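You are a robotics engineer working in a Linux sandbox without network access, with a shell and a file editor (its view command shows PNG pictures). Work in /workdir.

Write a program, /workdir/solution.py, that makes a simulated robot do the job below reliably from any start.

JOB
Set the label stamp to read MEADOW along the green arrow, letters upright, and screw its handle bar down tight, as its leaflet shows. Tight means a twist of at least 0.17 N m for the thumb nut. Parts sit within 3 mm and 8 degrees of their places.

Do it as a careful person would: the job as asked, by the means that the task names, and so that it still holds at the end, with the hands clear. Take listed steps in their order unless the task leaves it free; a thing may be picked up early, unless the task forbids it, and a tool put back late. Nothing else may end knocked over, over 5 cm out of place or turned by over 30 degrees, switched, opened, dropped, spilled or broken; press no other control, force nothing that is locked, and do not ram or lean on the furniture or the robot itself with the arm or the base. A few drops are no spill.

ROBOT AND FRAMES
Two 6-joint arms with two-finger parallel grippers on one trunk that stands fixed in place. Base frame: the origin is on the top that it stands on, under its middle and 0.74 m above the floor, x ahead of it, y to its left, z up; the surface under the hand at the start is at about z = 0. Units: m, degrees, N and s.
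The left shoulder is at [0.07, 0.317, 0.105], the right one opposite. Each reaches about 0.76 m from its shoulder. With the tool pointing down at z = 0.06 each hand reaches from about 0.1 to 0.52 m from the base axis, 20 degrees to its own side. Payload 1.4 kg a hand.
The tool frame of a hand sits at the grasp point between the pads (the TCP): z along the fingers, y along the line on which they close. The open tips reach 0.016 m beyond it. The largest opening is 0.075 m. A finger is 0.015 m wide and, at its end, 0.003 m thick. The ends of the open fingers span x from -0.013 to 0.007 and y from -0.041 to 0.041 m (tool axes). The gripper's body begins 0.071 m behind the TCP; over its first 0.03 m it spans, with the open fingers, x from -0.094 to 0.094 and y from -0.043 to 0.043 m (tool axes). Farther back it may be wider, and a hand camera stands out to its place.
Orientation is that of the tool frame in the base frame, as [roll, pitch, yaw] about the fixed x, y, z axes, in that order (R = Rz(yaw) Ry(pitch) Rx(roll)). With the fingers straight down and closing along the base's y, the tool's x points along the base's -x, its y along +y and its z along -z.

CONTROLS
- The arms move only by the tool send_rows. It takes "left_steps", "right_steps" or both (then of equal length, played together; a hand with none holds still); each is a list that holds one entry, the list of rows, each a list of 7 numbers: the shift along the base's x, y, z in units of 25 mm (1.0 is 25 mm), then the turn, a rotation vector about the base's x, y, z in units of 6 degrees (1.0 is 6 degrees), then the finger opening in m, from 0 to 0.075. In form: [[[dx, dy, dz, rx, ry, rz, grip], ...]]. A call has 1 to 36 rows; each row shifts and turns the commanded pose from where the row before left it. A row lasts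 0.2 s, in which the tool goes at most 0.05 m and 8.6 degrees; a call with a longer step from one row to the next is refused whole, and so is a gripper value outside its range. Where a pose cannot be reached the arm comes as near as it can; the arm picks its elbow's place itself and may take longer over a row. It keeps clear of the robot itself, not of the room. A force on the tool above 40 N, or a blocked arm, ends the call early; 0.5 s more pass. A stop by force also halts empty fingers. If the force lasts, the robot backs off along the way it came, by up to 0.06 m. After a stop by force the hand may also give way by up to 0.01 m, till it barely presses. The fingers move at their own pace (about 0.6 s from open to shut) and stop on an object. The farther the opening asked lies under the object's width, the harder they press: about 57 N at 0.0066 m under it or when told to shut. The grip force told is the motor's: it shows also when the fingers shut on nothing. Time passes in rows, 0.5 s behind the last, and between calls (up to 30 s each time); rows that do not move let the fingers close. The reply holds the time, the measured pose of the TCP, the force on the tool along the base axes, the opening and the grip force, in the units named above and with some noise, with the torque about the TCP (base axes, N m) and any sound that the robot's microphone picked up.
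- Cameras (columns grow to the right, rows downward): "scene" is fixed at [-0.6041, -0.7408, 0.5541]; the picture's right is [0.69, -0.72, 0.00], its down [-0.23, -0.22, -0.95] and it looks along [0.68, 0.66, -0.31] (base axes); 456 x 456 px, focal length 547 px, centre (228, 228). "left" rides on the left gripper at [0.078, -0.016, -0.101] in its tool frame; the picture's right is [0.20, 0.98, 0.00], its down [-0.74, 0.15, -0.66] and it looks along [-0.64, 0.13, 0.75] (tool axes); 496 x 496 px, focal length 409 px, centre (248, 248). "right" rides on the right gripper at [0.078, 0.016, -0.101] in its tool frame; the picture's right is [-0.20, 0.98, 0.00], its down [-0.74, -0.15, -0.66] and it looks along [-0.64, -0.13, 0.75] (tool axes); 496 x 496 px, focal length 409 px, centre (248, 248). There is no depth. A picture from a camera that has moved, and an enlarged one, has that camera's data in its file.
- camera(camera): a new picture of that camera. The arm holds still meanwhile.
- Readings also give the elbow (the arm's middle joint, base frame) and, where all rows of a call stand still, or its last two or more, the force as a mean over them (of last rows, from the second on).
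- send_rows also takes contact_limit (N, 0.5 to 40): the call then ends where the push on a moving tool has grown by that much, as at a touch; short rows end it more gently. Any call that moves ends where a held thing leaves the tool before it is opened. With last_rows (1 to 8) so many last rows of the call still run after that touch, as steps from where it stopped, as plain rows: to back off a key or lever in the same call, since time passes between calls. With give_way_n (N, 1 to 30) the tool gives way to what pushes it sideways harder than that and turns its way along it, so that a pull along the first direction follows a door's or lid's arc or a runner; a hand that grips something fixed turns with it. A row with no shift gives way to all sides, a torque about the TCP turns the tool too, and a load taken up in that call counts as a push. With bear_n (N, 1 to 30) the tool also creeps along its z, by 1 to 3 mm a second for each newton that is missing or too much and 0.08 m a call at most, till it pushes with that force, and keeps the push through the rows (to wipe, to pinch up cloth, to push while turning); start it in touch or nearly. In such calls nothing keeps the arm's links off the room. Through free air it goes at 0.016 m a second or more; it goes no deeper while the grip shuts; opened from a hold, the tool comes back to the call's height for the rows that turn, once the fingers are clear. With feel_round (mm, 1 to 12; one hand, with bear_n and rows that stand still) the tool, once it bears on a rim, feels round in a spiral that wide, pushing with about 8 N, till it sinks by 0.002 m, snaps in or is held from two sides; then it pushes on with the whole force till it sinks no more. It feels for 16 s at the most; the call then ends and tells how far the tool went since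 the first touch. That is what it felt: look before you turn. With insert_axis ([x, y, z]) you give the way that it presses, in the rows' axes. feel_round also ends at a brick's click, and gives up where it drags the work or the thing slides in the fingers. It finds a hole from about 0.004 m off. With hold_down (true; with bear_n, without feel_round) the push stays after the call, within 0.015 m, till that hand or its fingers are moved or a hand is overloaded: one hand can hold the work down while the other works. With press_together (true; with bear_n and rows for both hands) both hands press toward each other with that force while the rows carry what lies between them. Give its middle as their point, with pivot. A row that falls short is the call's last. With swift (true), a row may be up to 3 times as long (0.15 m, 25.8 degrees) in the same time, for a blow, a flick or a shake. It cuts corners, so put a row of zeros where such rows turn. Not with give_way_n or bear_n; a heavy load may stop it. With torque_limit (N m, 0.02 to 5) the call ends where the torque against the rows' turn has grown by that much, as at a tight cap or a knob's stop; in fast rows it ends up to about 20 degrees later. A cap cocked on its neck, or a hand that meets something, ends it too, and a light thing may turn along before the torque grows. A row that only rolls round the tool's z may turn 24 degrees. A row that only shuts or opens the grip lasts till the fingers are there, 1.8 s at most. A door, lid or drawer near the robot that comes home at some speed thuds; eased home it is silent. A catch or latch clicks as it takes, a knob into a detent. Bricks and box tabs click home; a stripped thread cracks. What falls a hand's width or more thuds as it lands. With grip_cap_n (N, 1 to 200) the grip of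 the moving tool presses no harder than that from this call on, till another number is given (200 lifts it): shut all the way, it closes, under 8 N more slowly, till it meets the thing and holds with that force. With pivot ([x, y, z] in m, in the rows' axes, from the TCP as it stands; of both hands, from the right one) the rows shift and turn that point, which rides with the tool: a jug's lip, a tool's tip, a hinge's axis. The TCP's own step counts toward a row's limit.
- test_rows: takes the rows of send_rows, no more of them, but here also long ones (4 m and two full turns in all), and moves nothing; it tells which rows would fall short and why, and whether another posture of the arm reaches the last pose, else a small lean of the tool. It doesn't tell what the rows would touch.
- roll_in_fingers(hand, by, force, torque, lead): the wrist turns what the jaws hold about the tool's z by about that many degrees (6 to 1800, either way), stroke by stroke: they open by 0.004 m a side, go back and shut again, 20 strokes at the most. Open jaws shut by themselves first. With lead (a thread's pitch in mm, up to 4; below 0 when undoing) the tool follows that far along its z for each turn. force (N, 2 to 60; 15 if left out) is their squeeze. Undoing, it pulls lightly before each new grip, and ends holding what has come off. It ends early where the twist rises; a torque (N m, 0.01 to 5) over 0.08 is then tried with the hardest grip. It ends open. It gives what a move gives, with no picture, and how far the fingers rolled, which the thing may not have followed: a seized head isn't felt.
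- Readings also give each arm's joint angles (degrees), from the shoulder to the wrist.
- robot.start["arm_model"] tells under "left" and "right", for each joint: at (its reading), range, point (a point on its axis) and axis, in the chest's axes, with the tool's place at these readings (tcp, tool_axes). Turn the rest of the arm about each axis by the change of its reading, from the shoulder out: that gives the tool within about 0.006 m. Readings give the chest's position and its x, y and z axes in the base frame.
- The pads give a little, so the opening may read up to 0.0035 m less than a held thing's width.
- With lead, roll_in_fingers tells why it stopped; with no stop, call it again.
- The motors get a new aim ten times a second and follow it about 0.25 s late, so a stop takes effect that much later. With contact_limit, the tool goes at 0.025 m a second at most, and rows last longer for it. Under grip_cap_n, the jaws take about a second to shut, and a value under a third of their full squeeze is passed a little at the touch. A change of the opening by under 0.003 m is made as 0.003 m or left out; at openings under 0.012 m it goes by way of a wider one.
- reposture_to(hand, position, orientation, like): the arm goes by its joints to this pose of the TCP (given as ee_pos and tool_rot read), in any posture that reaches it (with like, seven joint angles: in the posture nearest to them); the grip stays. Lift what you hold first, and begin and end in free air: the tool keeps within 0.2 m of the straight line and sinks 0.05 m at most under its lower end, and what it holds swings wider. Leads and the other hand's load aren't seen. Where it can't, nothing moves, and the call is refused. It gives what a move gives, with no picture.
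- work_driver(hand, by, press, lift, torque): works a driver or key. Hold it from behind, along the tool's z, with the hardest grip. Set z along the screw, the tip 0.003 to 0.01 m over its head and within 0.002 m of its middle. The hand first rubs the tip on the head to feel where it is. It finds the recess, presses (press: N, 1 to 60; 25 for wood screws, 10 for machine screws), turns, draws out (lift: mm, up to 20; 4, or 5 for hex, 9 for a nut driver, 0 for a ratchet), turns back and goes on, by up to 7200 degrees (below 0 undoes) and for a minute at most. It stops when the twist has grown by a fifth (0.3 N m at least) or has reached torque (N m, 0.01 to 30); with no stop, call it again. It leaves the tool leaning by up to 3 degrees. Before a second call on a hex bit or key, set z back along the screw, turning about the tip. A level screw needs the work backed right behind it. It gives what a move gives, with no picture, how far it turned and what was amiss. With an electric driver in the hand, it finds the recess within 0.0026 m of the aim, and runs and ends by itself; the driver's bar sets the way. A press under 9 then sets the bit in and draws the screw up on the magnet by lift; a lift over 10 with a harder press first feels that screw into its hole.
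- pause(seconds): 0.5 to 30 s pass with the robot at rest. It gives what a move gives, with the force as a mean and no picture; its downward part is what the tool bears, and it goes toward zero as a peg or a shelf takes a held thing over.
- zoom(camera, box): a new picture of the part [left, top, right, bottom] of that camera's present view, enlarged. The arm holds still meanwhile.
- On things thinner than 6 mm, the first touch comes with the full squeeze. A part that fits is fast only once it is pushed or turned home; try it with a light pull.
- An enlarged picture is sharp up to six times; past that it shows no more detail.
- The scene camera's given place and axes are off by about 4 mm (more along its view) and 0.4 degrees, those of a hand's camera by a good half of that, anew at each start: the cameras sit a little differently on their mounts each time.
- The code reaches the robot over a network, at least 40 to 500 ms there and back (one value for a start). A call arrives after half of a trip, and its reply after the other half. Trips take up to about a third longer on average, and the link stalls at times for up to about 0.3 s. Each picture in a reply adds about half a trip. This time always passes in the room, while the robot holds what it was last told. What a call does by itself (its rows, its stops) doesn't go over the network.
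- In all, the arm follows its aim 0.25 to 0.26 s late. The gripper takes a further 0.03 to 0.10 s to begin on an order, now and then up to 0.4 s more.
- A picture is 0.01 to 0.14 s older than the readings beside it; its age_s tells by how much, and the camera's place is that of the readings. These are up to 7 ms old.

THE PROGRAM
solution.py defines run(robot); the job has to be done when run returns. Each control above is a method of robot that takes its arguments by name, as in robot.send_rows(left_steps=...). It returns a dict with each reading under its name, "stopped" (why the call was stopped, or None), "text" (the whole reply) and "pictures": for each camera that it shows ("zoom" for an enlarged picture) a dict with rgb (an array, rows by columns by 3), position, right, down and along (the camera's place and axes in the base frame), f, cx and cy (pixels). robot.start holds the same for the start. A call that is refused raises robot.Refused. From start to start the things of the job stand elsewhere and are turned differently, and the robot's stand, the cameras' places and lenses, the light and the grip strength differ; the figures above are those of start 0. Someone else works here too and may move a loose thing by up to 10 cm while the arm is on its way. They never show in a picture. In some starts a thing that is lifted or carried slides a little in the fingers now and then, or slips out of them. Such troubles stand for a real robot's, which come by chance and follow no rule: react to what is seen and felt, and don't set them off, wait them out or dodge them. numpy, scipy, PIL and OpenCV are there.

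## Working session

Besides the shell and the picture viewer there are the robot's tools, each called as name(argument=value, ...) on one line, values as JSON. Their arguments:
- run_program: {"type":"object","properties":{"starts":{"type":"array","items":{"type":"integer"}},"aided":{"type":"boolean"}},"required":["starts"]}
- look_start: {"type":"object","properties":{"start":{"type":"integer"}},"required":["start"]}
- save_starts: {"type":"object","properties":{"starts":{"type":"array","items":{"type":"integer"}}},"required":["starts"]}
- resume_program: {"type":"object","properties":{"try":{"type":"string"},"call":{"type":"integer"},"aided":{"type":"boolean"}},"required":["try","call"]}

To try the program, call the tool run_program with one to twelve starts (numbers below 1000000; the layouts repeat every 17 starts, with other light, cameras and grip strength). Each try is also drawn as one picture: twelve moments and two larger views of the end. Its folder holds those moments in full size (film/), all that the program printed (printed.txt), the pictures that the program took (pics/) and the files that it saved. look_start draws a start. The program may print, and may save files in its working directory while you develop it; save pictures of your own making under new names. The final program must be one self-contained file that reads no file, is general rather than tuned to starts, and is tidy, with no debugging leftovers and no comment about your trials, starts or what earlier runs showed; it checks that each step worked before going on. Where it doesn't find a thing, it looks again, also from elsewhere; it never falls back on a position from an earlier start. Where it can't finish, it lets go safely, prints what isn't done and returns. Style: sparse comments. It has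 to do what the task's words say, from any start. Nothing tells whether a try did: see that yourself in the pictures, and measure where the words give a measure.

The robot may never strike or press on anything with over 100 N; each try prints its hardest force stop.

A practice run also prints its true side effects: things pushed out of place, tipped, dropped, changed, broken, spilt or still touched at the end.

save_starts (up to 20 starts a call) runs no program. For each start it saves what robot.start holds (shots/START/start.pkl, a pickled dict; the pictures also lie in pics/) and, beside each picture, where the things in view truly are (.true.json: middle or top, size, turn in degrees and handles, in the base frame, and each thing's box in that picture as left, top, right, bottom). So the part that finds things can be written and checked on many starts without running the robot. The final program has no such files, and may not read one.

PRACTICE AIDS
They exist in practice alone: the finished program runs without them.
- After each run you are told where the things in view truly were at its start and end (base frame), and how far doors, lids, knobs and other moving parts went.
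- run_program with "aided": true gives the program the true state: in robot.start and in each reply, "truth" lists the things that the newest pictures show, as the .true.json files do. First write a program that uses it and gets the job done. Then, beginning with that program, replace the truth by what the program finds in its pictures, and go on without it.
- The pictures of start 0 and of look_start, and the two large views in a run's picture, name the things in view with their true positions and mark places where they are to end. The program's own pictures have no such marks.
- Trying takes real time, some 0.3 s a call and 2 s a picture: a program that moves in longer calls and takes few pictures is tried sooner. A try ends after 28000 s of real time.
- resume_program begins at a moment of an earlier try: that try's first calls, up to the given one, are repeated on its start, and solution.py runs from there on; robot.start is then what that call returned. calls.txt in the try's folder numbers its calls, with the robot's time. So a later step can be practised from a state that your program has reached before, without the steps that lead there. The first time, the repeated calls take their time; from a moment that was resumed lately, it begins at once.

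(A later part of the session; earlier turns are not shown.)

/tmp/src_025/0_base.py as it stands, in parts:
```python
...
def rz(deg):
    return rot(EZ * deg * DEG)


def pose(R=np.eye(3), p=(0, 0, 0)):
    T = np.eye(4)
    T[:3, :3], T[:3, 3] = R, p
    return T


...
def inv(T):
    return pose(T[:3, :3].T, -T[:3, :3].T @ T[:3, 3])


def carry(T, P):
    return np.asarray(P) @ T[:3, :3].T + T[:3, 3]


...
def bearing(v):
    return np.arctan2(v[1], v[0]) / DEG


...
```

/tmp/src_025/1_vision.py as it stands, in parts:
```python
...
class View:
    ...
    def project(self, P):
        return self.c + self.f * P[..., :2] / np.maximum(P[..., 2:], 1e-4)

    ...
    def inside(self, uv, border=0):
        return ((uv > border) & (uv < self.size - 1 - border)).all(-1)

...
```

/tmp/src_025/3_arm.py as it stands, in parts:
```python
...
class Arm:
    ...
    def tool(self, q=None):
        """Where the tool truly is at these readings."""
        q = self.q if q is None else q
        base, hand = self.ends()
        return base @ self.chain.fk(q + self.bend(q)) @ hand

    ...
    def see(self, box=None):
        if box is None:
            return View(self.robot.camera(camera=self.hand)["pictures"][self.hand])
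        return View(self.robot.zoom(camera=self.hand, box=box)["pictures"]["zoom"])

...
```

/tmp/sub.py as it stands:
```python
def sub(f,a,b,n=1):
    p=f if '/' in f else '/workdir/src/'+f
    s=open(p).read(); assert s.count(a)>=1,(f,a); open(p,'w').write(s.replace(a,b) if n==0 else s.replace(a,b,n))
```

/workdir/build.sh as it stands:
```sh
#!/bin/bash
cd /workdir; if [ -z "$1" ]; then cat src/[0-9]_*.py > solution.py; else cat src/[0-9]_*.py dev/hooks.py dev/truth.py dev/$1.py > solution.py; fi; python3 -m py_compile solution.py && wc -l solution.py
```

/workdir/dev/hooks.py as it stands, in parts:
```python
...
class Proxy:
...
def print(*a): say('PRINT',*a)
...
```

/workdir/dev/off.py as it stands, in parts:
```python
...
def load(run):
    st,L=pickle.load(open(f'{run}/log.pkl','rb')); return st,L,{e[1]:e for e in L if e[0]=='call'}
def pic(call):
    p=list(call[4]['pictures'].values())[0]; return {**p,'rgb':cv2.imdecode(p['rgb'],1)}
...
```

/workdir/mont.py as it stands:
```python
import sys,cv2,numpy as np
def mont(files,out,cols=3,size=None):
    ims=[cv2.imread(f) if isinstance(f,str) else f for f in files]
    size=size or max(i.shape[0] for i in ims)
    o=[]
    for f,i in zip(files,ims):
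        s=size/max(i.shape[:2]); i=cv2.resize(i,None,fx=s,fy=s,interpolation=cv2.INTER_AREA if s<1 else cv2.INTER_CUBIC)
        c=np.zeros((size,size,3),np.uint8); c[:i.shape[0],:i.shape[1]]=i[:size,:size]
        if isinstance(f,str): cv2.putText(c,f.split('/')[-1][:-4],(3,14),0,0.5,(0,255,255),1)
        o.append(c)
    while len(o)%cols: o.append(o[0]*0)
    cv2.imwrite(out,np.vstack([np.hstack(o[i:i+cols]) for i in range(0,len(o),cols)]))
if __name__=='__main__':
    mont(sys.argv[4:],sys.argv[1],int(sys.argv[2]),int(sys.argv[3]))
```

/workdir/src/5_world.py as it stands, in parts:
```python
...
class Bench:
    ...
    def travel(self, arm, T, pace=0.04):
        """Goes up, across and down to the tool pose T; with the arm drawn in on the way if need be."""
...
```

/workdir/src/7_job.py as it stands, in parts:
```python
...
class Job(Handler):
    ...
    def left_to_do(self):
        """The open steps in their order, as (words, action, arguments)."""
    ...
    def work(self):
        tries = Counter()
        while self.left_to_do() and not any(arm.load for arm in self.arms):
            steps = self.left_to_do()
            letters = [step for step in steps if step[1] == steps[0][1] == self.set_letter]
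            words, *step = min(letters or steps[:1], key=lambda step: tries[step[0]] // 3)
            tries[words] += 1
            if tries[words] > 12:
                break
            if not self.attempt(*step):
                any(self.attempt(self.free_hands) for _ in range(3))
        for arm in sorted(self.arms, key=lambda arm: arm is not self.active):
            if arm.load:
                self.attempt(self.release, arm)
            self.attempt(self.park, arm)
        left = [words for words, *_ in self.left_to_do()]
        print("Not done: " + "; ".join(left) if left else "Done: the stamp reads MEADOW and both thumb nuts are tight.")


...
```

run_program(starts=[102,103,104,106,107,108], aided=true)

```text
start 102: the program ran to its end; ended at 1390 s after 747 calls; force stops 0; side effects: none; picture: runs/027_start102/film.png
truly, at the start (base frame, m): letter block middle [0.273, 0.22, 0.017], turned -10.0 degrees; letter block middle [0.336, 0.51, 0.017], turned 122.0 degrees; letter block middle [0.203, 0.335, 0.017], turned -111.0 degrees; letter block middle [0.458, 0.279, 0.017], turned 119.0 degrees; letter block middle [0.208, 0.159, 0.017], turned -146.0 degrees; letter block middle [0.562, 0.443, 0.017], turned -125.0 degrees; handle bar middle [0.146, -0.076, 0.032], turned 62.0 degrees; thumb nut middle [0.218, 0.096, 0.007], turned -93.0 degrees; thumb nut middle [0.423, -0.019, 0.007], turned 94.0 degrees; letter holder middle [0.337, 0.405, 0.009], turned -90.0 degrees
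truly, at the end (base frame, m): letter block middle [0.352, 0.215, 0.028], turned -90.0 degrees; letter block middle [0.352, 0.194, 0.028], turned -90.0 degrees; letter block middle [0.352, 0.171, 0.028], turned -90.0 degrees; letter block middle [0.352, 0.149, 0.028], turned -90.0 degrees; handle bar middle [0.351, 0.16, 0.077], turned 90.0 degrees; thumb nut middle [0.353, 0.245, 0.064], turned -62.0 degrees; thumb nut middle [0.351, 0.075, 0.064], turned 63.0 degrees; toy lantern middle [0.242, -0.411, 0.049], turned -90.0 degrees; toadstool stem middle [0.242, -0.453, 0.033], turned -90.0 degrees; toadstool stem middle [0.242, -0.495, 0.033], turned -90.0 degrees; peg holder middle [0.242, -0.495, 0.01], turned -90.0 degrees; chimney pot middle [0.242, -0.537, 0.027], turned -90.0 degrees; letter holder middle [0.337, 0.405, 0.009], turned -90.0 degrees; toadstool cap middle [0.332, -0.44, 0.01], turned -90.0 degrees; toadstool stem middle [0.242, -0.579, 0.033], turned -90.0 degrees; toadstool cap middle [0.377, -0.5, 0.01], turned -90.0 degrees
calls 747 pics 211 real 817s cpu 94s rss 301MB
[186 292s] PRINT Setback: the letter D is not where it was
[747 1390s] PRINT Done: the stamp reads MEADOW and both thumb nuts are tight.

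start 103: the program ran to its end; ended at 1378 s after 750 calls; force stops 0; side effects: none; picture: runs/027_start103/film.png
truly, at the start (base frame, m): letter block middle [0.451, -0.013, 0.017], turned 80.0 degrees; letter block middle [0.48, 0.28, 0.017], turned 85.0 degrees; letter block middle [0.237, 0.224, 0.017], turned 69.0 degrees; letter block middle [0.472, 0.222, 0.017], turned 166.0 degrees; letter block middle [0.531, 0.35, 0.017], turned -127.0 degrees; letter block middle [0.205, 0.16, 0.017], turned 27.0 degrees; handle bar middle [0.348, -0.338, 0.032], turned 150.0 degrees; thumb nut middle [0.333, -0.118, 0.007], turned -135.0 degrees; thumb nut middle [0.21, -0.189, 0.007], turned 148.0 degrees; letter holder middle [0.337, 0.305, 0.009], turned -90.0 degrees; stamp frame middle [0.352, 0.06, 0.044], turned -90.0 degrees; toy lantern middle [0.242, -0.511, 0.049], turned -90.0 degrees; toadstool cap middle [0.332, -0.54, 0.01], turned -90.0 degrees; toadstool stem middle [0.242, -0.553, 0.033], turned -90.0 degrees; stamp leaflet middle [0.629, 0.065, 0.133], turned -89.0 degrees; toadstool cap middle [0.377, -0.6, 0.01], turned -90.0 degrees
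truly, at the end (base frame, m): letter block middle [0.352, 0.116, 0.028], turned -90.0 degrees; letter block middle [0.352, 0.094, 0.028], turned -90.0 degrees; letter block middle [0.352, 0.072, 0.028], turned -91.0 degrees; letter block middle [0.352, 0.049, 0.028], turned -90.0 degrees; letter block middle [0.352, 0.005, 0.028], turned -90.0 degrees; handle bar middle [0.353, 0.061, 0.077], turned 89.0 degrees; thumb nut middle [0.353, 0.145, 0.064], turned 76.0 degrees; thumb nut middle [0.351, -0.025, 0.064], turned -122.0 degrees; toy lantern middle [0.242, -0.511, 0.049], turned -90.0 degrees; toadstool stem middle [0.242, -0.553, 0.033], turned -90.0 degrees; toadstool stem middle [0.242, -0.595, 0.033], turned -90.0 degrees; letter holder middle [0.337, 0.305, 0.009], turned -90.0 degrees; peg holder middle [0.242, -0.595, 0.01], turned -90.0 degrees; toadstool cap middle [0.332, -0.54, 0.01], turned -90.0 degrees; chimney pot middle [0.242, -0.637, 0.027], turned -90.0 degrees; toadstool stem middle [0.242, -0.679, 0.033], turned -90.0 degrees
calls 750 pics 218 real 828s cpu 84s rss 299MB
[556 951s] PRINT Setback: the left hand does not get to its place
[750 1378s] PRINT Done: the stamp reads MEADOW and both thumb nuts are tight.

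start 104: the program ran to its end; ended at 1412 s after 757 calls; force stops 0; side effects: none; picture: runs/027_start104/film.png
truly, at the start (base frame, m): letter block middle [0.46, 0.027, 0.017], turned 151.0 degrees; letter block middle [0.236, -0.105, 0.017], turned -167.0 degrees; letter block middle [0.426, 0.115, 0.017], turned -166.0 degrees; letter block middle [0.448, 0.171, 0.017], turned -62.0 degrees; letter block middle [0.257, 0.024, 0.017], turned 179.0 degrees; handle bar middle [0.268, -0.411, 0.032], turned 102.0 degrees; thumb nut middle [0.278, -0.226, 0.007], turned 141.0 degrees; thumb nut middle [0.485, -0.295, 0.007], turned 165.0 degrees; letter holder middle [0.337, 0.205, 0.009], turned -90.0 degrees; stamp frame middle [0.352, -0.04, 0.044], turned -90.0 degrees; stamp leaflet middle [0.615, -0.042, 0.133], turned -88.0 degrees; toy lantern middle [0.242, -0.611, 0.049], turned -90.0 degrees; toadstool cap middle [0.332, -0.64, 0.01], turned -90.0 degrees; toadstool stem middle [0.242, -0.653, 0.033], turned -90.0 degrees; toadstool cap middle [0.377, -0.7, 0.01], turned -90.0 degrees; toadstool stem middle [0.242, -0.695, 0.033], turned -90.0 degrees
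truly, at the end (base frame, m): letter block middle [0.353, 0.016, 0.028], turned -90.0 degrees; letter block middle [0.352, -0.007, 0.028], turned -90.0 degrees; letter block middle [0.352, -0.029, 0.028], turned -90.0 degrees; letter block middle [0.352, -0.051, 0.028], turned -90.0 degrees; letter block middle [0.352, -0.095, 0.028], turned -90.0 degrees; handle bar middle [0.352, -0.04, 0.077], turned 90.0 degrees; thumb nut middle [0.353, 0.045, 0.064], turned 67.0 degrees; thumb nut middle [0.352, -0.125, 0.064], turned 178.0 degrees; toy lantern middle [0.242, -0.611, 0.049], turned -90.0 degrees; toadstool stem middle [0.242, -0.653, 0.033], turned -90.0 degrees; letter holder middle [0.337, 0.205, 0.009], turned -90.0 degrees; toadstool stem middle [0.242, -0.695, 0.033], turned -90.0 degrees; toadstool cap middle [0.332, -0.64, 0.01], turned -90.0 degrees; peg holder middle [0.242, -0.695, 0.01], turned -90.0 degrees; chimney pot middle [0.242, -0.737, 0.027], turned -90.0 degrees; charcoal carton middle [0.237, 0.765, 0.01], turned -96.0 degrees
calls 757 pics 219 real 858s cpu 93s rss 293MB
[80 147s] PRINT Setback: the letter M is not where it was
[757 1412s] PRINT Done: the stamp reads MEADOW and both thumb nuts are tight.

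start 106: the program ran to its end; ended at 1379 s after 700 calls; force stops 0; side effects: none; picture: runs/027_start106/film.png
truly, at the start (base frame, m): letter block middle [0.074, 0.039, 0.017], turned 114.0 degrees; letter block middle [0.474, 0.0, 0.017], turned -84.0 degrees; letter block middle [0.243, -0.062, 0.017], turned -130.0 degrees; letter block middle [0.43, 0.234, 0.017], turned 133.0 degrees; letter block middle [0.442, -0.112, 0.017], turned -101.0 degrees; letter block middle [0.278, 0.003, 0.017], turned 155.0 degrees; handle bar middle [0.416, -0.305, 0.032], turned -110.0 degrees; thumb nut middle [0.228, -0.143, 0.007], turned -105.0 degrees; thumb nut middle [0.195, -0.025, 0.007], turned 72.0 degrees; letter holder middle [0.337, 0.155, 0.009], turned -90.0 degrees; stamp frame middle [0.352, -0.09, 0.044], turned -90.0 degrees; stamp leaflet middle [0.619, -0.123, 0.133], turned -86.0 degrees; toy lantern middle [0.242, -0.661, 0.049], turned -90.0 degrees; toadstool stem middle [0.242, -0.703, 0.033], turned -90.0 degrees
truly, at the end (base frame, m): letter block middle [0.353, -0.035, 0.028], turned -90.0 degrees; letter block middle [0.352, -0.058, 0.028], turned -90.0 degrees; letter block middle [0.352, -0.08, 0.028], turned -90.0 degrees; letter block middle [0.352, -0.102, 0.028], turned -90.0 degrees; letter block middle [0.352, -0.124, 0.028], turned -90.0 degrees; letter block middle [0.352, -0.146, 0.028], turned -90.0 degrees; handle bar middle [0.352, -0.091, 0.077], turned -90.0 degrees; thumb nut middle [0.351, -0.175, 0.064], turned -122.0 degrees; thumb nut middle [0.352, -0.005, 0.064], turned -143.0 degrees; toy lantern middle [0.242, -0.661, 0.049], turned -90.0 degrees; letter holder middle [0.337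, 0.155, 0.009], turned -90.0 degrees; toadstool stem middle [0.242, -0.703, 0.033], turned -90.0 degrees; toadstool cap middle [0.332, -0.69, 0.01], turned -90.0 degrees; toadstool stem middle [0.242, -0.745, 0.033], turned -90.0 degrees; peg holder middle [0.242, -0.745, 0.01], turned -90.0 degrees; stamp frame middle [0.352, -0.09, 0.044], turned -90.0 degrees
calls 700 pics 209 real 829s cpu 78s rss 295MB
[700 1379s] PRINT Done: the stamp reads MEADOW and both thumb nuts are tight.

start 107: the program ran to its end; ended at 1493 s after 750 calls; force stops 0; side effects: none; picture: runs/027_start107/film.png
truly, at the start (base frame, m): letter block middle [0.125, 0.169, 0.017], turned 179.0 degrees; letter block middle [0.177, 0.073, 0.017], turned 81.0 degrees; letter block middle [0.404, 0.003, 0.017], turned 74.0 degrees; letter block middle [0.376, 0.389, 0.017], turned 3.0 degrees; letter block middle [0.394, 0.046, 0.017], turned 97.0 degrees; handle bar middle [0.302, -0.242, 0.032], turned 100.0 degrees; thumb nut middle [0.229, -0.208, 0.007], turned -63.0 degrees; letter holder middle [0.287, 0.305, 0.009], turned -90.0 degrees; stamp frame middle [0.302, 0.06, 0.044], turned -90.0 degrees; toadstool cap middle [0.282, -0.54, 0.01], turned -90.0 degrees; toy lantern middle [0.192, -0.511, 0.049], turned -90.0 degrees; stamp leaflet middle [0.56, 0.014, 0.133], turned -89.0 degrees; toadstool cap middle [0.327, -0.6, 0.01], turned -90.0 degrees; toadstool stem middle [0.192, -0.553, 0.033], turned -90.0 degrees; toadstool stem middle [0.192, -0.595, 0.033], turned -90.0 degrees; peg holder middle [0.192, -0.595, 0.01], turned -90.0 degrees
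truly, at the end (base frame, m): letter block middle [0.302, 0.072, 0.028], turned -90.0 degrees; letter block middle [0.302, 0.05, 0.028], turned -90.0 degrees; letter block middle [0.302, 0.028, 0.028], turned -90.0 degrees; letter block middle [0.302, 0.006, 0.028], turned -90.0 degrees; handle bar middle [0.303, 0.061, 0.077], turned -90.0 degrees; thumb nut middle [0.302, -0.025, 0.064], turned 20.0 degrees; toy lantern middle [0.192, -0.511, 0.049], turned -90.0 degrees; toadstool stem middle [0.192, -0.553, 0.033], turned -90.0 degrees; letter holder middle [0.287, 0.305, 0.009], turned -90.0 degrees; toadstool stem middle [0.192, -0.595, 0.033], turned -90.0 degrees; toadstool cap middle [0.282, -0.54, 0.01], turned -90.0 degrees; peg holder middle [0.192, -0.595, 0.01], turned -90.0 degrees; chimney pot middle [0.192, -0.637, 0.027], turned -90.0 degrees; toadstool cap middle [0.327, -0.6, 0.01], turned -90.0 degrees; toadstool stem middle [0.192, -0.679, 0.033], turned -90.0 degrees; toadstool cap middle [0.287, -0.665, 0.01], turned -90.0 degrees
calls 750 pics 222 real 886s cpu 85s rss 309MB
[750 1493s] PRINT Done: the stamp reads MEADOW and both thumb nuts are tight.

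start 108: the program ran to its end; ended at 1441 s after 802 calls; force stops 0; side effects: none; picture: runs/027_start108/film.png
truly, at the start (base frame, m): letter block middle [0.109, -0.066, 0.017], turned -3.0 degrees; letter block middle [0.207, -0.165, 0.017], turned -139.0 degrees; letter block middle [0.435, -0.297, 0.017], turned -108.0 degrees; letter block middle [0.271, -0.098, 0.017], turned -180.0 degrees; letter block middle [0.221, -0.062, 0.017], turned 97.0 degrees; letter block middle [0.464, -0.142, 0.017], turned 165.0 degrees; thumb nut middle [0.232, -0.256, 0.007], turned 146.0 degrees; thumb nut middle [0.31, -0.293, 0.007], turned 140.0 degrees; stamp frame middle [0.352, -0.14, 0.044], turned -90.0 degrees; letter holder middle [0.337, 0.105, 0.009], turned -90.0 degrees; stamp leaflet middle [0.629, -0.182, 0.133], turned -90.0 degrees
truly, at the end (base frame, m): letter block middle [0.353, -0.084, 0.028], turned -90.0 degrees; letter block middle [0.353, -0.106, 0.028], turned -90.0 degrees; letter block middle [0.352, -0.129, 0.028], turned -90.0 degrees; letter block middle [0.351, -0.195, 0.028], turned -90.0 degrees; handle bar middle [0.352, -0.139, 0.077], turned -90.0 degrees; thumb nut middle [0.352, -0.225, 0.064], turned 76.0 degrees; stamp frame middle [0.352, -0.14, 0.044], turned -90.0 degrees; toy lantern middle [0.242, -0.711, 0.049], turned -90.0 degrees; letter holder middle [0.337, 0.105, 0.009], turned -90.0 degrees; toadstool stem middle [0.242, -0.753, 0.033], turned -90.0 degrees; toadstool cap middle [0.332, -0.74, 0.01], turned -90.0 degrees; peg holder middle [0.242, -0.795, 0.01], turned -90.0 degrees
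calls 802 pics 233 real 898s cpu 112s rss 303MB
[145 240s] PRINT Setback: the left hand does not get to its place
[156 264s] PRINT Setback: the letter E is not where it was
[440 644s] PRINT Setback: the right arm stopped in row 7 (right hand): the held thing left the tool; the commanded pose is now the measured one
[802 1441s] PRINT Done: the stamp reads MEADOW and both thumb nuts are tight.
```

View /workdir/runs/027_start107/film.png

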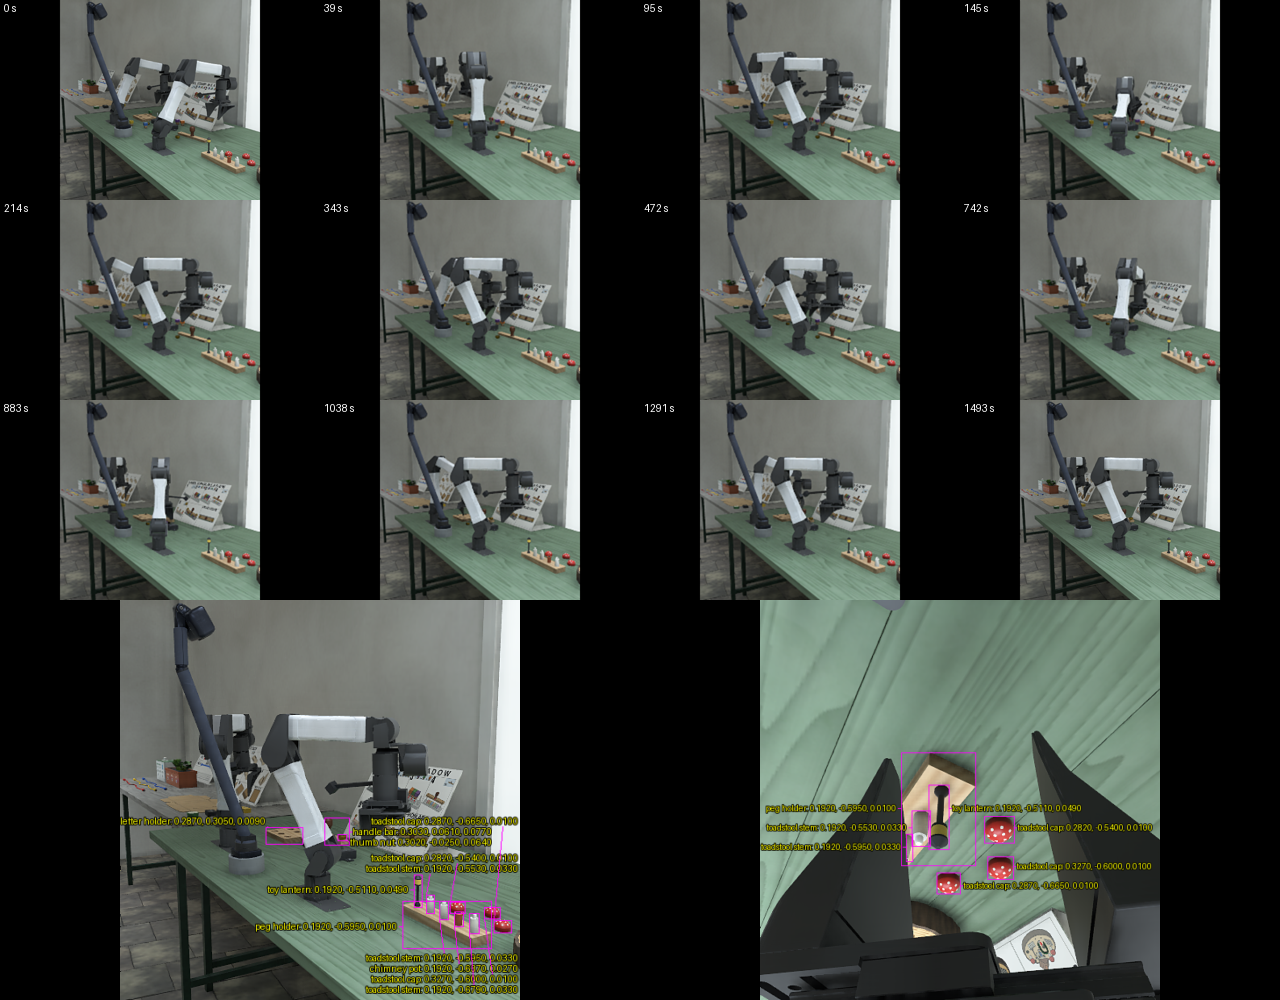

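```bash
cd /workdir; ls runs | head -12; ls runs/001*/pics runs/002*/pics 2>/dev/null | grep -v json | head -60; ls *.png *.jpg 2>/dev/null; du -sh runs; df -h /workdir | tail -1
```

```text
002_start1
003_start11
004_start11
005_start12
005_start16
005_start2
005_start5
006_start2
007_start15
008_start13
009_start5
010_start2
runs/002_start1/pics:
000_left.png
000_right.png
000_scene.png
b_0.png
b_1.png
b_2.png
b_3.png
b_4.png
b_5.png
b_6.png
b_7.png
c_A.png
c_D.png
c_E.png
c_M.png
c_O.png
c_W.png
f_0.png
f_1.png
f_10.png
f_11.png
f_12.png
f_2.png
f_3.png
f_4.png
f_5.png
f_6.png
f_7.png
f_8.png
f_9.png
m1.png
m2.png
mean_left.png
mean_right.png
p.png
p2.png
p_block.png
p_nut.png
8.3G	runs
/dev/vda        252G  9.9G   72G  13% /
```

```bash
cd /workdir; cat > /tmp/lf.py <<'EOF'
exec(open('/workdir/dev/off.py').read())
best=[]
for run in glob.glob('/workdir/runs/02[67]_*'):
    st,L,C=load(run)
    for n,e in C.items():
        if e[2]=='camera':
            for t in e[4].get('truth') or []:
                if t['name']=='stamp leaflet':
                    p=pic(e); v=View(p); X=pose(rz(t['yaw']),[*t['centre'][:2],0])
                    P=carry(inv(v.told)@X,np.array([[x,-.0965+.13*u,.27*u] for x in np.linspace(-.2,.2,7) for u in np.linspace(0,1,5)]))
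                    uv=v.project(P); ok=v.inside(uv)&(P[:,2]>0)&((uv[:,1]<200)|((abs(uv[:,0]-248)<70)&(uv[:,1]<400)))
                    best.append((ok.mean(),run,n,p['rgb']))
    best=sorted(best,key=lambda b:-b[0])[:4]
print([b[:3] for b in best]); 
cv2.imwrite('/workdir/p.png',np.hstack([b[3][...,::-1] for b in best[:3]]))
EOF
python3 /tmp/lf.py; ls -d /workdir/*/ ; find /workdir -iname "*leaf*" | head
```

```text
[(np.float64(0.6571428571428571), '/workdir/runs/026_start77', 465), (np.float64(0.6571428571428571), '/workdir/runs/026_start77', 472), (np.float64(0.45714285714285713), '/workdir/runs/026_start77', 467), (np.float64(0.4), '/workdir/runs/026_start77', 29)]
/workdir/__pycache__/
/workdir/dev/
/workdir/pics/
/workdir/runs/
/workdir/shots/
/workdir/src/
/workdir/start0/
```

```bash
cd /workdir; cat > dev/x13.py <<'EOF'
def run(robot):
    robot=Proxy(robot); job=Job(robot); arm=job.arms[1]
    T=[t for t in robot.start['truth'] if t['name']=='stamp leaflet'][0]
    az=bearing(np.array(T['centre'])-job.arms[0].chain.base)
    arm=job.arms[0]
    job.travel(arm,arm.tool(np.array([az,-25,10,-60,0,0.])))
    v=arm.see(); cv2.imwrite('w.png',v.rgb[...,::-1])
    c=v.project(carry(inv(v.told),T['centre'])); builtins.print(c)
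    for i,(dx,dy) in enumerate([(-75,0),(75,0)]):
        u,w=np.clip(c+[dx,dy],120,376).astype(int).tolist()
        cv2.imwrite(f'z{i}.png',arm.see([u-120,w-120,u+120,w+120]).rgb[...,::-1])
EOF
./build.sh x13
```

```text
2039 solution.py
```

run_program(starts=[103], aided=true)

```text
start 103: the program ran to its end; ended at 6 s after 6 calls; force stops 0; side effects: none; picture: runs/028_start103/film.png
truly, at the start (base frame, m): letter block middle [0.451, -0.013, 0.017], turned 80.0 degrees; letter block middle [0.48, 0.28, 0.017], turned 85.0 degrees; letter block middle [0.237, 0.224, 0.017], turned 69.0 degrees; letter block middle [0.472, 0.222, 0.017], turned 166.0 degrees; letter block middle [0.531, 0.35, 0.017], turned -127.0 degrees; letter block middle [0.205, 0.16, 0.017], turned 27.0 degrees; handle bar middle [0.348, -0.338, 0.032], turned 150.0 degrees; thumb nut middle [0.333, -0.118, 0.007], turned -135.0 degrees; thumb nut middle [0.21, -0.189, 0.007], turned 148.0 degrees; letter holder middle [0.337, 0.305, 0.009], turned -90.0 degrees; stamp frame middle [0.352, 0.06, 0.044], turned -90.0 degrees; toy lantern middle [0.242, -0.511, 0.049], turned -90.0 degrees; toadstool cap middle [0.332, -0.54, 0.01], turned -90.0 degrees; toadstool stem middle [0.242, -0.553, 0.033], turned -90.0 degrees; stamp leaflet middle [0.629, 0.065, 0.133], turned -89.0 degrees; toadstool cap middle [0.377, -0.6, 0.01], turned -90.0 degrees
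truly, at the end (base frame, m): letter block middle [0.451, -0.013, 0.017], turned 80.0 degrees; letter block middle [0.48, 0.28, 0.017], turned 85.0 degrees; letter block middle [0.237, 0.224, 0.017], turned 69.0 degrees; letter block middle [0.472, 0.222, 0.017], turned 166.0 degrees; letter block middle [0.531, 0.35, 0.017], turned -127.0 degrees; letter block middle [0.205, 0.16, 0.017], turned 27.0 degrees; handle bar middle [0.348, -0.338, 0.032], turned 150.0 degrees; thumb nut middle [0.333, -0.118, 0.007], turned -135.0 degrees; thumb nut middle [0.21, -0.189, 0.007], turned 148.0 degrees; toy lantern middle [0.242, -0.511, 0.049], turned -90.0 degrees; toadstool cap middle [0.332, -0.54, 0.01], turned -90.0 degrees; toadstool stem middle [0.242, -0.553, 0.033], turned -90.0 degrees; toadstool cap middle [0.377, -0.6, 0.01], turned -90.0 degrees; toadstool stem middle [0.242, -0.595, 0.033], turned -90.0 degrees; peg holder middle [0.242, -0.595, 0.01], turned -90.0 degrees; stamp frame middle [0.352, 0.06, 0.044], turned -90.0 degrees
[ 293.21 -248.65]
```

```bash
cd /workdir; sed -i 's/\[az,-25,10,-60,0,0.\]/[az,-25,15,-12,0,0.]/' dev/x13.py; ./build.sh x13
```

```text
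2039 solution.py
```

run_program(starts=[103], aided=true)

```text
start 103: the program ran to its end; ended at 5 s after 6 calls; force stops 0; side effects: none; picture: runs/029_start103/film.png
truly, at the start (base frame, m): letter block middle [0.451, -0.013, 0.017], turned 80.0 degrees; letter block middle [0.48, 0.28, 0.017], turned 85.0 degrees; letter block middle [0.237, 0.224, 0.017], turned 69.0 degrees; letter block middle [0.472, 0.222, 0.017], turned 166.0 degrees; letter block middle [0.531, 0.35, 0.017], turned -127.0 degrees; letter block middle [0.205, 0.16, 0.017], turned 27.0 degrees; handle bar middle [0.348, -0.338, 0.032], turned 150.0 degrees; thumb nut middle [0.333, -0.118, 0.007], turned -135.0 degrees; thumb nut middle [0.21, -0.189, 0.007], turned 148.0 degrees; letter holder middle [0.337, 0.305, 0.009], turned -90.0 degrees; stamp frame middle [0.352, 0.06, 0.044], turned -90.0 degrees; toy lantern middle [0.242, -0.511, 0.049], turned -90.0 degrees; toadstool cap middle [0.332, -0.54, 0.01], turned -90.0 degrees; toadstool stem middle [0.242, -0.553, 0.033], turned -90.0 degrees; stamp leaflet middle [0.629, 0.065, 0.133], turned -89.0 degrees; toadstool cap middle [0.377, -0.6, 0.01], turned -90.0 degrees
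truly, at the end (base frame, m): letter block middle [0.451, -0.013, 0.017], turned 80.0 degrees; letter block middle [0.48, 0.28, 0.017], turned 85.0 degrees; letter block middle [0.237, 0.224, 0.017], turned 69.0 degrees; letter block middle [0.472, 0.222, 0.017], turned 166.0 degrees; letter block middle [0.531, 0.35, 0.017], turned -127.0 degrees; letter block middle [0.205, 0.16, 0.017], turned 27.0 degrees; handle bar middle [0.348, -0.338, 0.032], turned 150.0 degrees; thumb nut middle [0.333, -0.118, 0.007], turned -135.0 degrees; thumb nut middle [0.21, -0.189, 0.007], turned 148.0 degrees; letter holder middle [0.337, 0.305, 0.009], turned -90.0 degrees; toy lantern middle [0.242, -0.511, 0.049], turned -90.0 degrees; stamp frame middle [0.352, 0.06, 0.044], turned -90.0 degrees; toadstool cap middle [0.332, -0.54, 0.01], turned -90.0 degrees; toadstool stem middle [0.242, -0.553, 0.033], turned -90.0 degrees; toadstool cap middle [0.377, -0.6, 0.01], turned -90.0 degrees; toadstool stem middle [0.242, -0.595, 0.033], turned -90.0 degrees
[191.15 336.59]
```

```bash
cd /workdir; python3 -c "
import cv2,numpy as np
I=[cv2.resize(cv2.imread(f'runs/029_start103/{n}.png'),(600,600),interpolation=cv2.INTER_CUBIC)[::-1,::-1] for n in ('w','z1','z0')]
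cv2.imwrite('p.png',np.hstack(I))"
```

```text
(no output)
```

View /workdir/p.png

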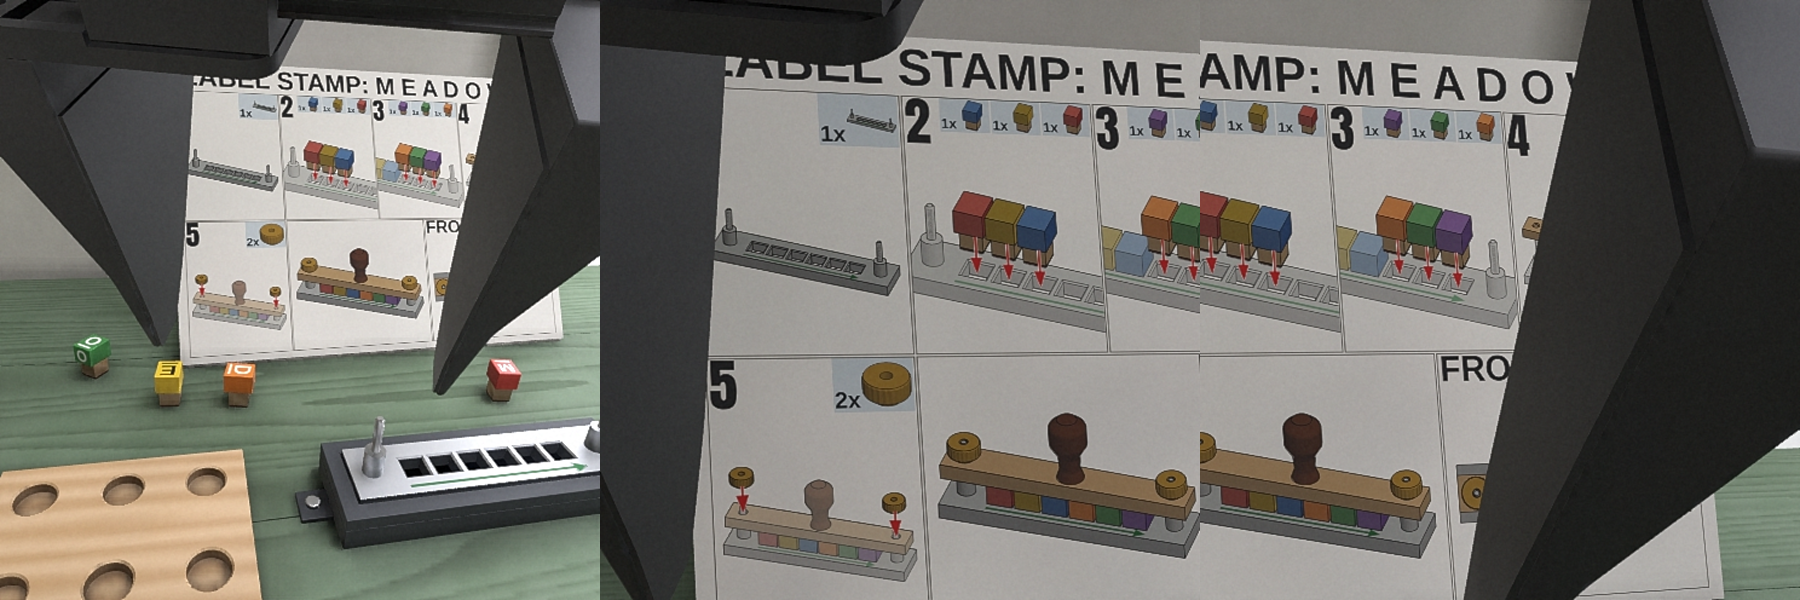

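```bash
cd /workdir; tr() { grep "INJECT\|SETBACK\|ADOPT\|PLAN\|CRASH\|STOPPED\|hold\|sightfail\|settle\|NUT\|circle\|tighten\|barred" runs/$1/trace.txt | cut -c1-150 | awk -F'[][ ]' -v a=$2 -v b=$3 '$2>=a && $2<=b'; echo; }; tr 027_start103 535 570; tr 027_start108 128 175; cat > /tmp/in.py <<'EOF'
exec(open('/workdir/dev/off.py').read())
for run,a,b in (('027_start103',546,556),('027_start108',136,145)):
    st,L,C=load('/workdir/runs/'+run); n=0
    for e in L:
        if e[0]=='inch' and a<=e[1]<=b: print(e[1],e[2],'q',e[3].round(1),'want',e[4].round(2),'got',e[5].round(2),C[e[1]][4][e[2]+'_contact_force'])
EOF
python3 /tmp/in.py
```

```text
[535 918s] tighten 0.36 turned 18.6 w 0.0237 [0.11, 0.15, 0.16, 0.2, 0.2, 0.21, 0.29, 0.26, 0.32, 0.36, 0.29, 0.4, 0.32]
[543 929s] PLAN thumb nut 2 left at [ 0.33 -0.12  0.01] up [ 0. -0.  1.] head 59 lean 0 w25 goal 1.7s
[556 951s] settle 7 moves [-1.8  0.3 -7.6  0.6  0.6  1. ] -> [-2.   0.8 -4.7  0.3  0.5 -0.1]
[556 951s] SETBACK the left hand does not get to its place
[559 952s] PLAN thumb nut 2 left at [ 0.33 -0.12  0.01] up [ 0. -0.  1.] head -165 lean 0 w25 goal 0.5s

[131 216s] PLAN letter E left at [ 0.24 -0.13  0.01] up [-1.  0.  0.] head -144 lean 10 w24 ('stop', array([0.45, 0.14]), array([-1.,  0.,  0.])) 5.6s
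[145 240s] settle 7 moves [-2.9 -4.1  5.5 -0.9 -0.3 -0.5] -> [ 0.5 -1.9  4.6 -0.5 -0.2 -0.1]
[145 240s] SETBACK the left hand does not get to its place
[152 256s] PLAN letter E right at [ 0.24 -0.13  0.01] up [-1.  0.  0.] head 36 lean 20 w24 ('stop', array([ 0.25, -0.01]), array([-1.,  0.,  0.])) 6.5
[156 264s] sightfail r letter E 0.26 n58
[156 264s] SETBACK the letter E is not where it was
[159 266s] PLAN letter A right at [ 0.42 -0.3   0.02] up [ 0. -0.  1.] head -109 lean 0 w24 goal 0.2s
[165 277s] settle 0 moves [-0.5 -0.4 -2.2  0.1  0.2 -0.1] -> [-0.5 -0.4 -2.2  0.1  0.2 -0.1]
[169 282s] hold letter A 0.99 n91 w23.2 [-0.1 -0.2  0.1] [-0.6  0.8 -0.2]
[174 287s] hold letter A 0.99 n94 w23.2 [-0.4  0.   2. ] [ 0.1 -2.1  0.1]

550 left q [-51.3  52.  -38.7 -13.3  -1.8 110.5] want [-0.15  0.65  0.49 -0.25 -0.11  1.13] got [-0.08  0.38 -0.09  0.05  0.08  0.57] [-1.6, 1.8, 1.4]
551 left q [-51.4  52.4 -38.8 -13.2  -1.8 111. ] want [-0.07  0.27  0.58 -0.3  -0.18  0.58] got [ 0.09  0.03 -0.09  0.06 -0.    0.31] [1.9, -3.4, 5.3]
552 left q [-51.3  52.4 -38.9 -13.2  -1.8 111.4] want [-0.14  0.25  0.67 -0.36 -0.18  0.27] got [-0.06 -0.1   0.21 -0.21  0.04  0.17] [0.4, -2.3, 5.0]
553 left q [-51.3  52.3 -38.7 -13.4  -1.7 111.5] want [-0.08  0.35  0.46 -0.15 -0.21  0.1 ] got [-0.1   0.04 -0.04  0.03  0.09  0.3 ] [-0.4, -0.1, 3.0]
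554 left q [-51.4  52.4 -38.7 -13.4  -1.6 111.8] want [ 0.01  0.31  0.5  -0.19 -0.3  -0.19] got [ 0.04 -0.05  0.12 -0.1  -0.09 -0.14] [0.9, -0.4, 3.9]
555 left q [-51.4  52.3 -38.6 -13.4  -1.7 111.7] want [-0.02  0.36  0.39 -0.09 -0.21 -0.06] got [-0.01  0.01 -0.04  0.03  0.   -0.09] [0.1, 0.8, 3.9]
556 left q [-51.4  52.3 -38.6 -13.4  -1.7 111.6] want [-0.02  0.35  0.42 -0.12 -0.21  0.02] got [ 0.07  0.12 -0.19  0.16 -0.04  0.03] [-0.6, 1.2, 3.7]
139 left q [-67.   48.3 -31.7 -19.3  -9.3 -76. ] want [-0.49 -0.61 -0.18 -0.18 -0.07 -0.02] got [-0.43  0.15 -1.35  0.15 -0.05  0.1 ] [-0.3, 1.0, -0.5]
140 left q [-67.5  48.4 -33.  -19.2  -9.4 -75.9] want [-0.13 -0.   -0.    0.61  0.19 -0.05] got [-0.05  0.01 -0.57  1.27  0.34 -0.08] [-0.9, -0.3, 0.0]
141 left q [-67.5  48.4 -33.6 -17.9  -9.  -76. ] want [ 0.11  0.    0.   -0.04 -0.67 -0.15] got [ 0.08  0.02 -0.28  0.04 -0.57 -0.14] [-0.2, 1.2, 0.1]
142 left q [-67.4  48.4 -33.9 -17.9  -9.6 -76.1] want [-0.05 -0.79  2.02 -1.63  0.22  0.08] got [-0.02 -0.16  1.7  -1.65  0.13  0.24] [1.4, -2.2, 0.3]
143 left q [-67.5  48.3 -32.2 -19.5  -9.5 -75.9] want [-0.02 -0.63  0.33  0.01  0.09 -0.15] got [-0.01  0.04  0.05  0.12  0.15 -0.42] [0.6, -1.5, -0.8]
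144 left q [-67.5  48.3 -32.1 -19.4  -9.3 -76.3] want [-0.01 -0.67  0.28 -0.11 -0.07  0.26] got [-0.01 -0.03  0.18 -0.06 -0.12  0.49] [1.5, -1.0, -0.3]
145 left q [-67.5  48.3 -31.9 -19.5  -9.4 -75.8] want [-0.01 -0.64  0.1  -0.05  0.06 -0.22] got [ 0.01 -0.41  0.75 -0.4   0.12 -0.1 ] [0.9, -0.5, -0.9]
```

```bash
cd /workdir; grep "see \|settle" runs/027_start103/trace.txt | cut -c1-150 | awk -F'[][ ]' '$2>=540 && $2<=570'; ls runs/027_start103/d05[456]*; python3 mont.py p.png 3 450 $(ls runs/027_start103/d054[4-9]*.jpg runs/027_start103/d056[0-6]*.jpg | head -3)
```

```text
[547 937s] see l thumb nut 2 ok 0.88 n93 [-1.1 -0.6 -0.6  0.2 -0.  -8. ]
[549 940s] see l thumb nut 2 ok 0.96 n93 [-1.2 -0.8  0.3 -0.2  0.  -1.5]
[556 951s] settle 7 moves [-1.8  0.3 -7.6  0.6  0.6  1. ] -> [-2.   0.8 -4.7  0.3  0.5 -0.1]
[564 968s] see l thumb nut 2 ok 0.93 n93 [-0.1 -0.7 -0.7  0.   0.2 -0.7]
[566 971s] see l thumb nut 2 ok 0.91 n93 [ 0.3  0.5 -0.1 -0.   0.1  4.5]
runs/027_start103/d0547_thumbnut2.jpg
runs/027_start103/d0549_thumbnut2.jpg
runs/027_start103/d0564_thumbnut2.jpg
runs/027_start103/d0566_thumbnut2.jpg
```

View /workdir/p.png

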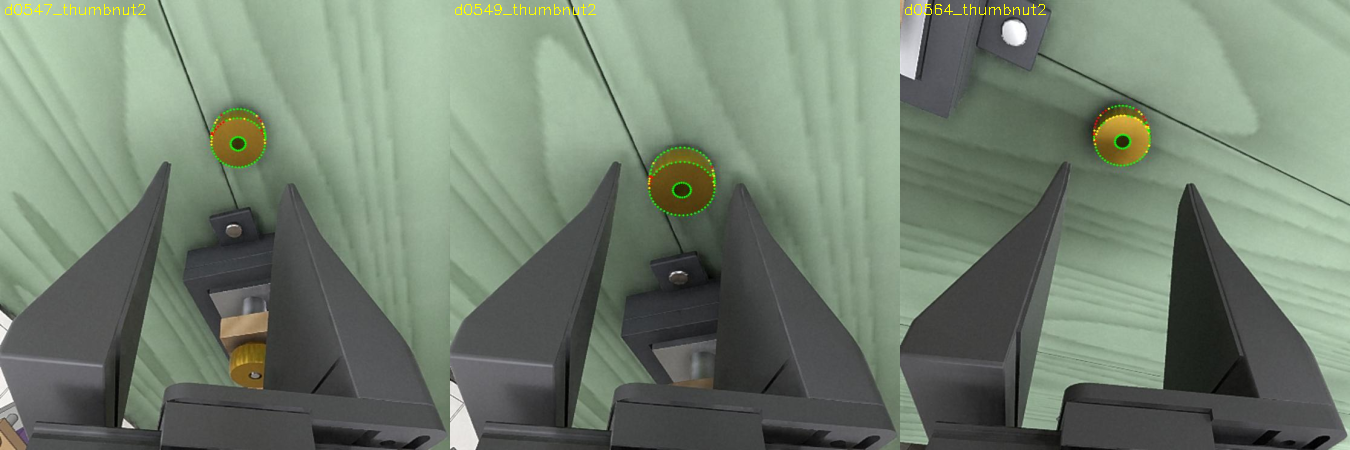

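```bash
cd /workdir; python3 - <<'EOF'
exec(open('/tmp/sub.py').read())
sub('7_job.py','''            steps = self.left_to_do()
            letters = [step for step in steps if step[1] == steps[0][1] == self.set_letter]
            words, *step = min(letters or steps[:1], key=lambda step: tries[step[0]] // 3)
''','''            steps = self.left_to_do()
            if steps[0][1] == self.set_letter:
                # A stubborn letter lets others go first; the leaflet sets them three at a time.
                steps = sorted((step for step in steps if step[1] == self.set_letter),
                               key=lambda step: tries[step[0]] // 3 + self.blocks.index(step[2]) // 3 * 2)
            words, *step = steps[0]
''')
EOF
./build.sh; awk 'length>120{print FILENAME":"FNR": "length}' src/*.py; python3 -m pyflakes solution.py 2>&1 | head; python3 - <<'EOF'
import re
s=open('/workdir/solution.py').read()
for n in sorted(set(re.findall(r'def (\w+)',s))|set(re.findall(r'^([A-Z_]+)\b',s,re.M))|set(re.findall(r'self\.(\w+)',s))):
    if len(re.findall(r'\b'+n+r'\b',s))<2: print('once:',n)
EOF
```

```text
1906 solution.py
src/2_models.py:26: 122
src/2_models.py:83: 121
src/3_arm.py:196: 122
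src/3_arm.py:269: 123
src/4_plan.py:36: 122
src/5_world.py:89: 122
src/5_world.py:146: 128
src/5_world.py:147: 123
src/6_find.py:17: 121
src/6_find.py:21: 122
src/6_find.py:63: 127
src/6_find.py:78: 122
src/6_find.py:175: 129
src/6_find.py:185: 125
src/6_find.py:232: 124
src/6_find.py:233: 127
src/6_find.py:262: 123
src/6_find.py:285: 123
src/7_job.py:157: 121
src/7_job.py:223: 121
src/7_job.py:264: 121
src/7_job.py:276: 131
src/7_job.py:367: 124
src/7_job.py:412: 121
python3.13: No module named pyflakes
once: run
```

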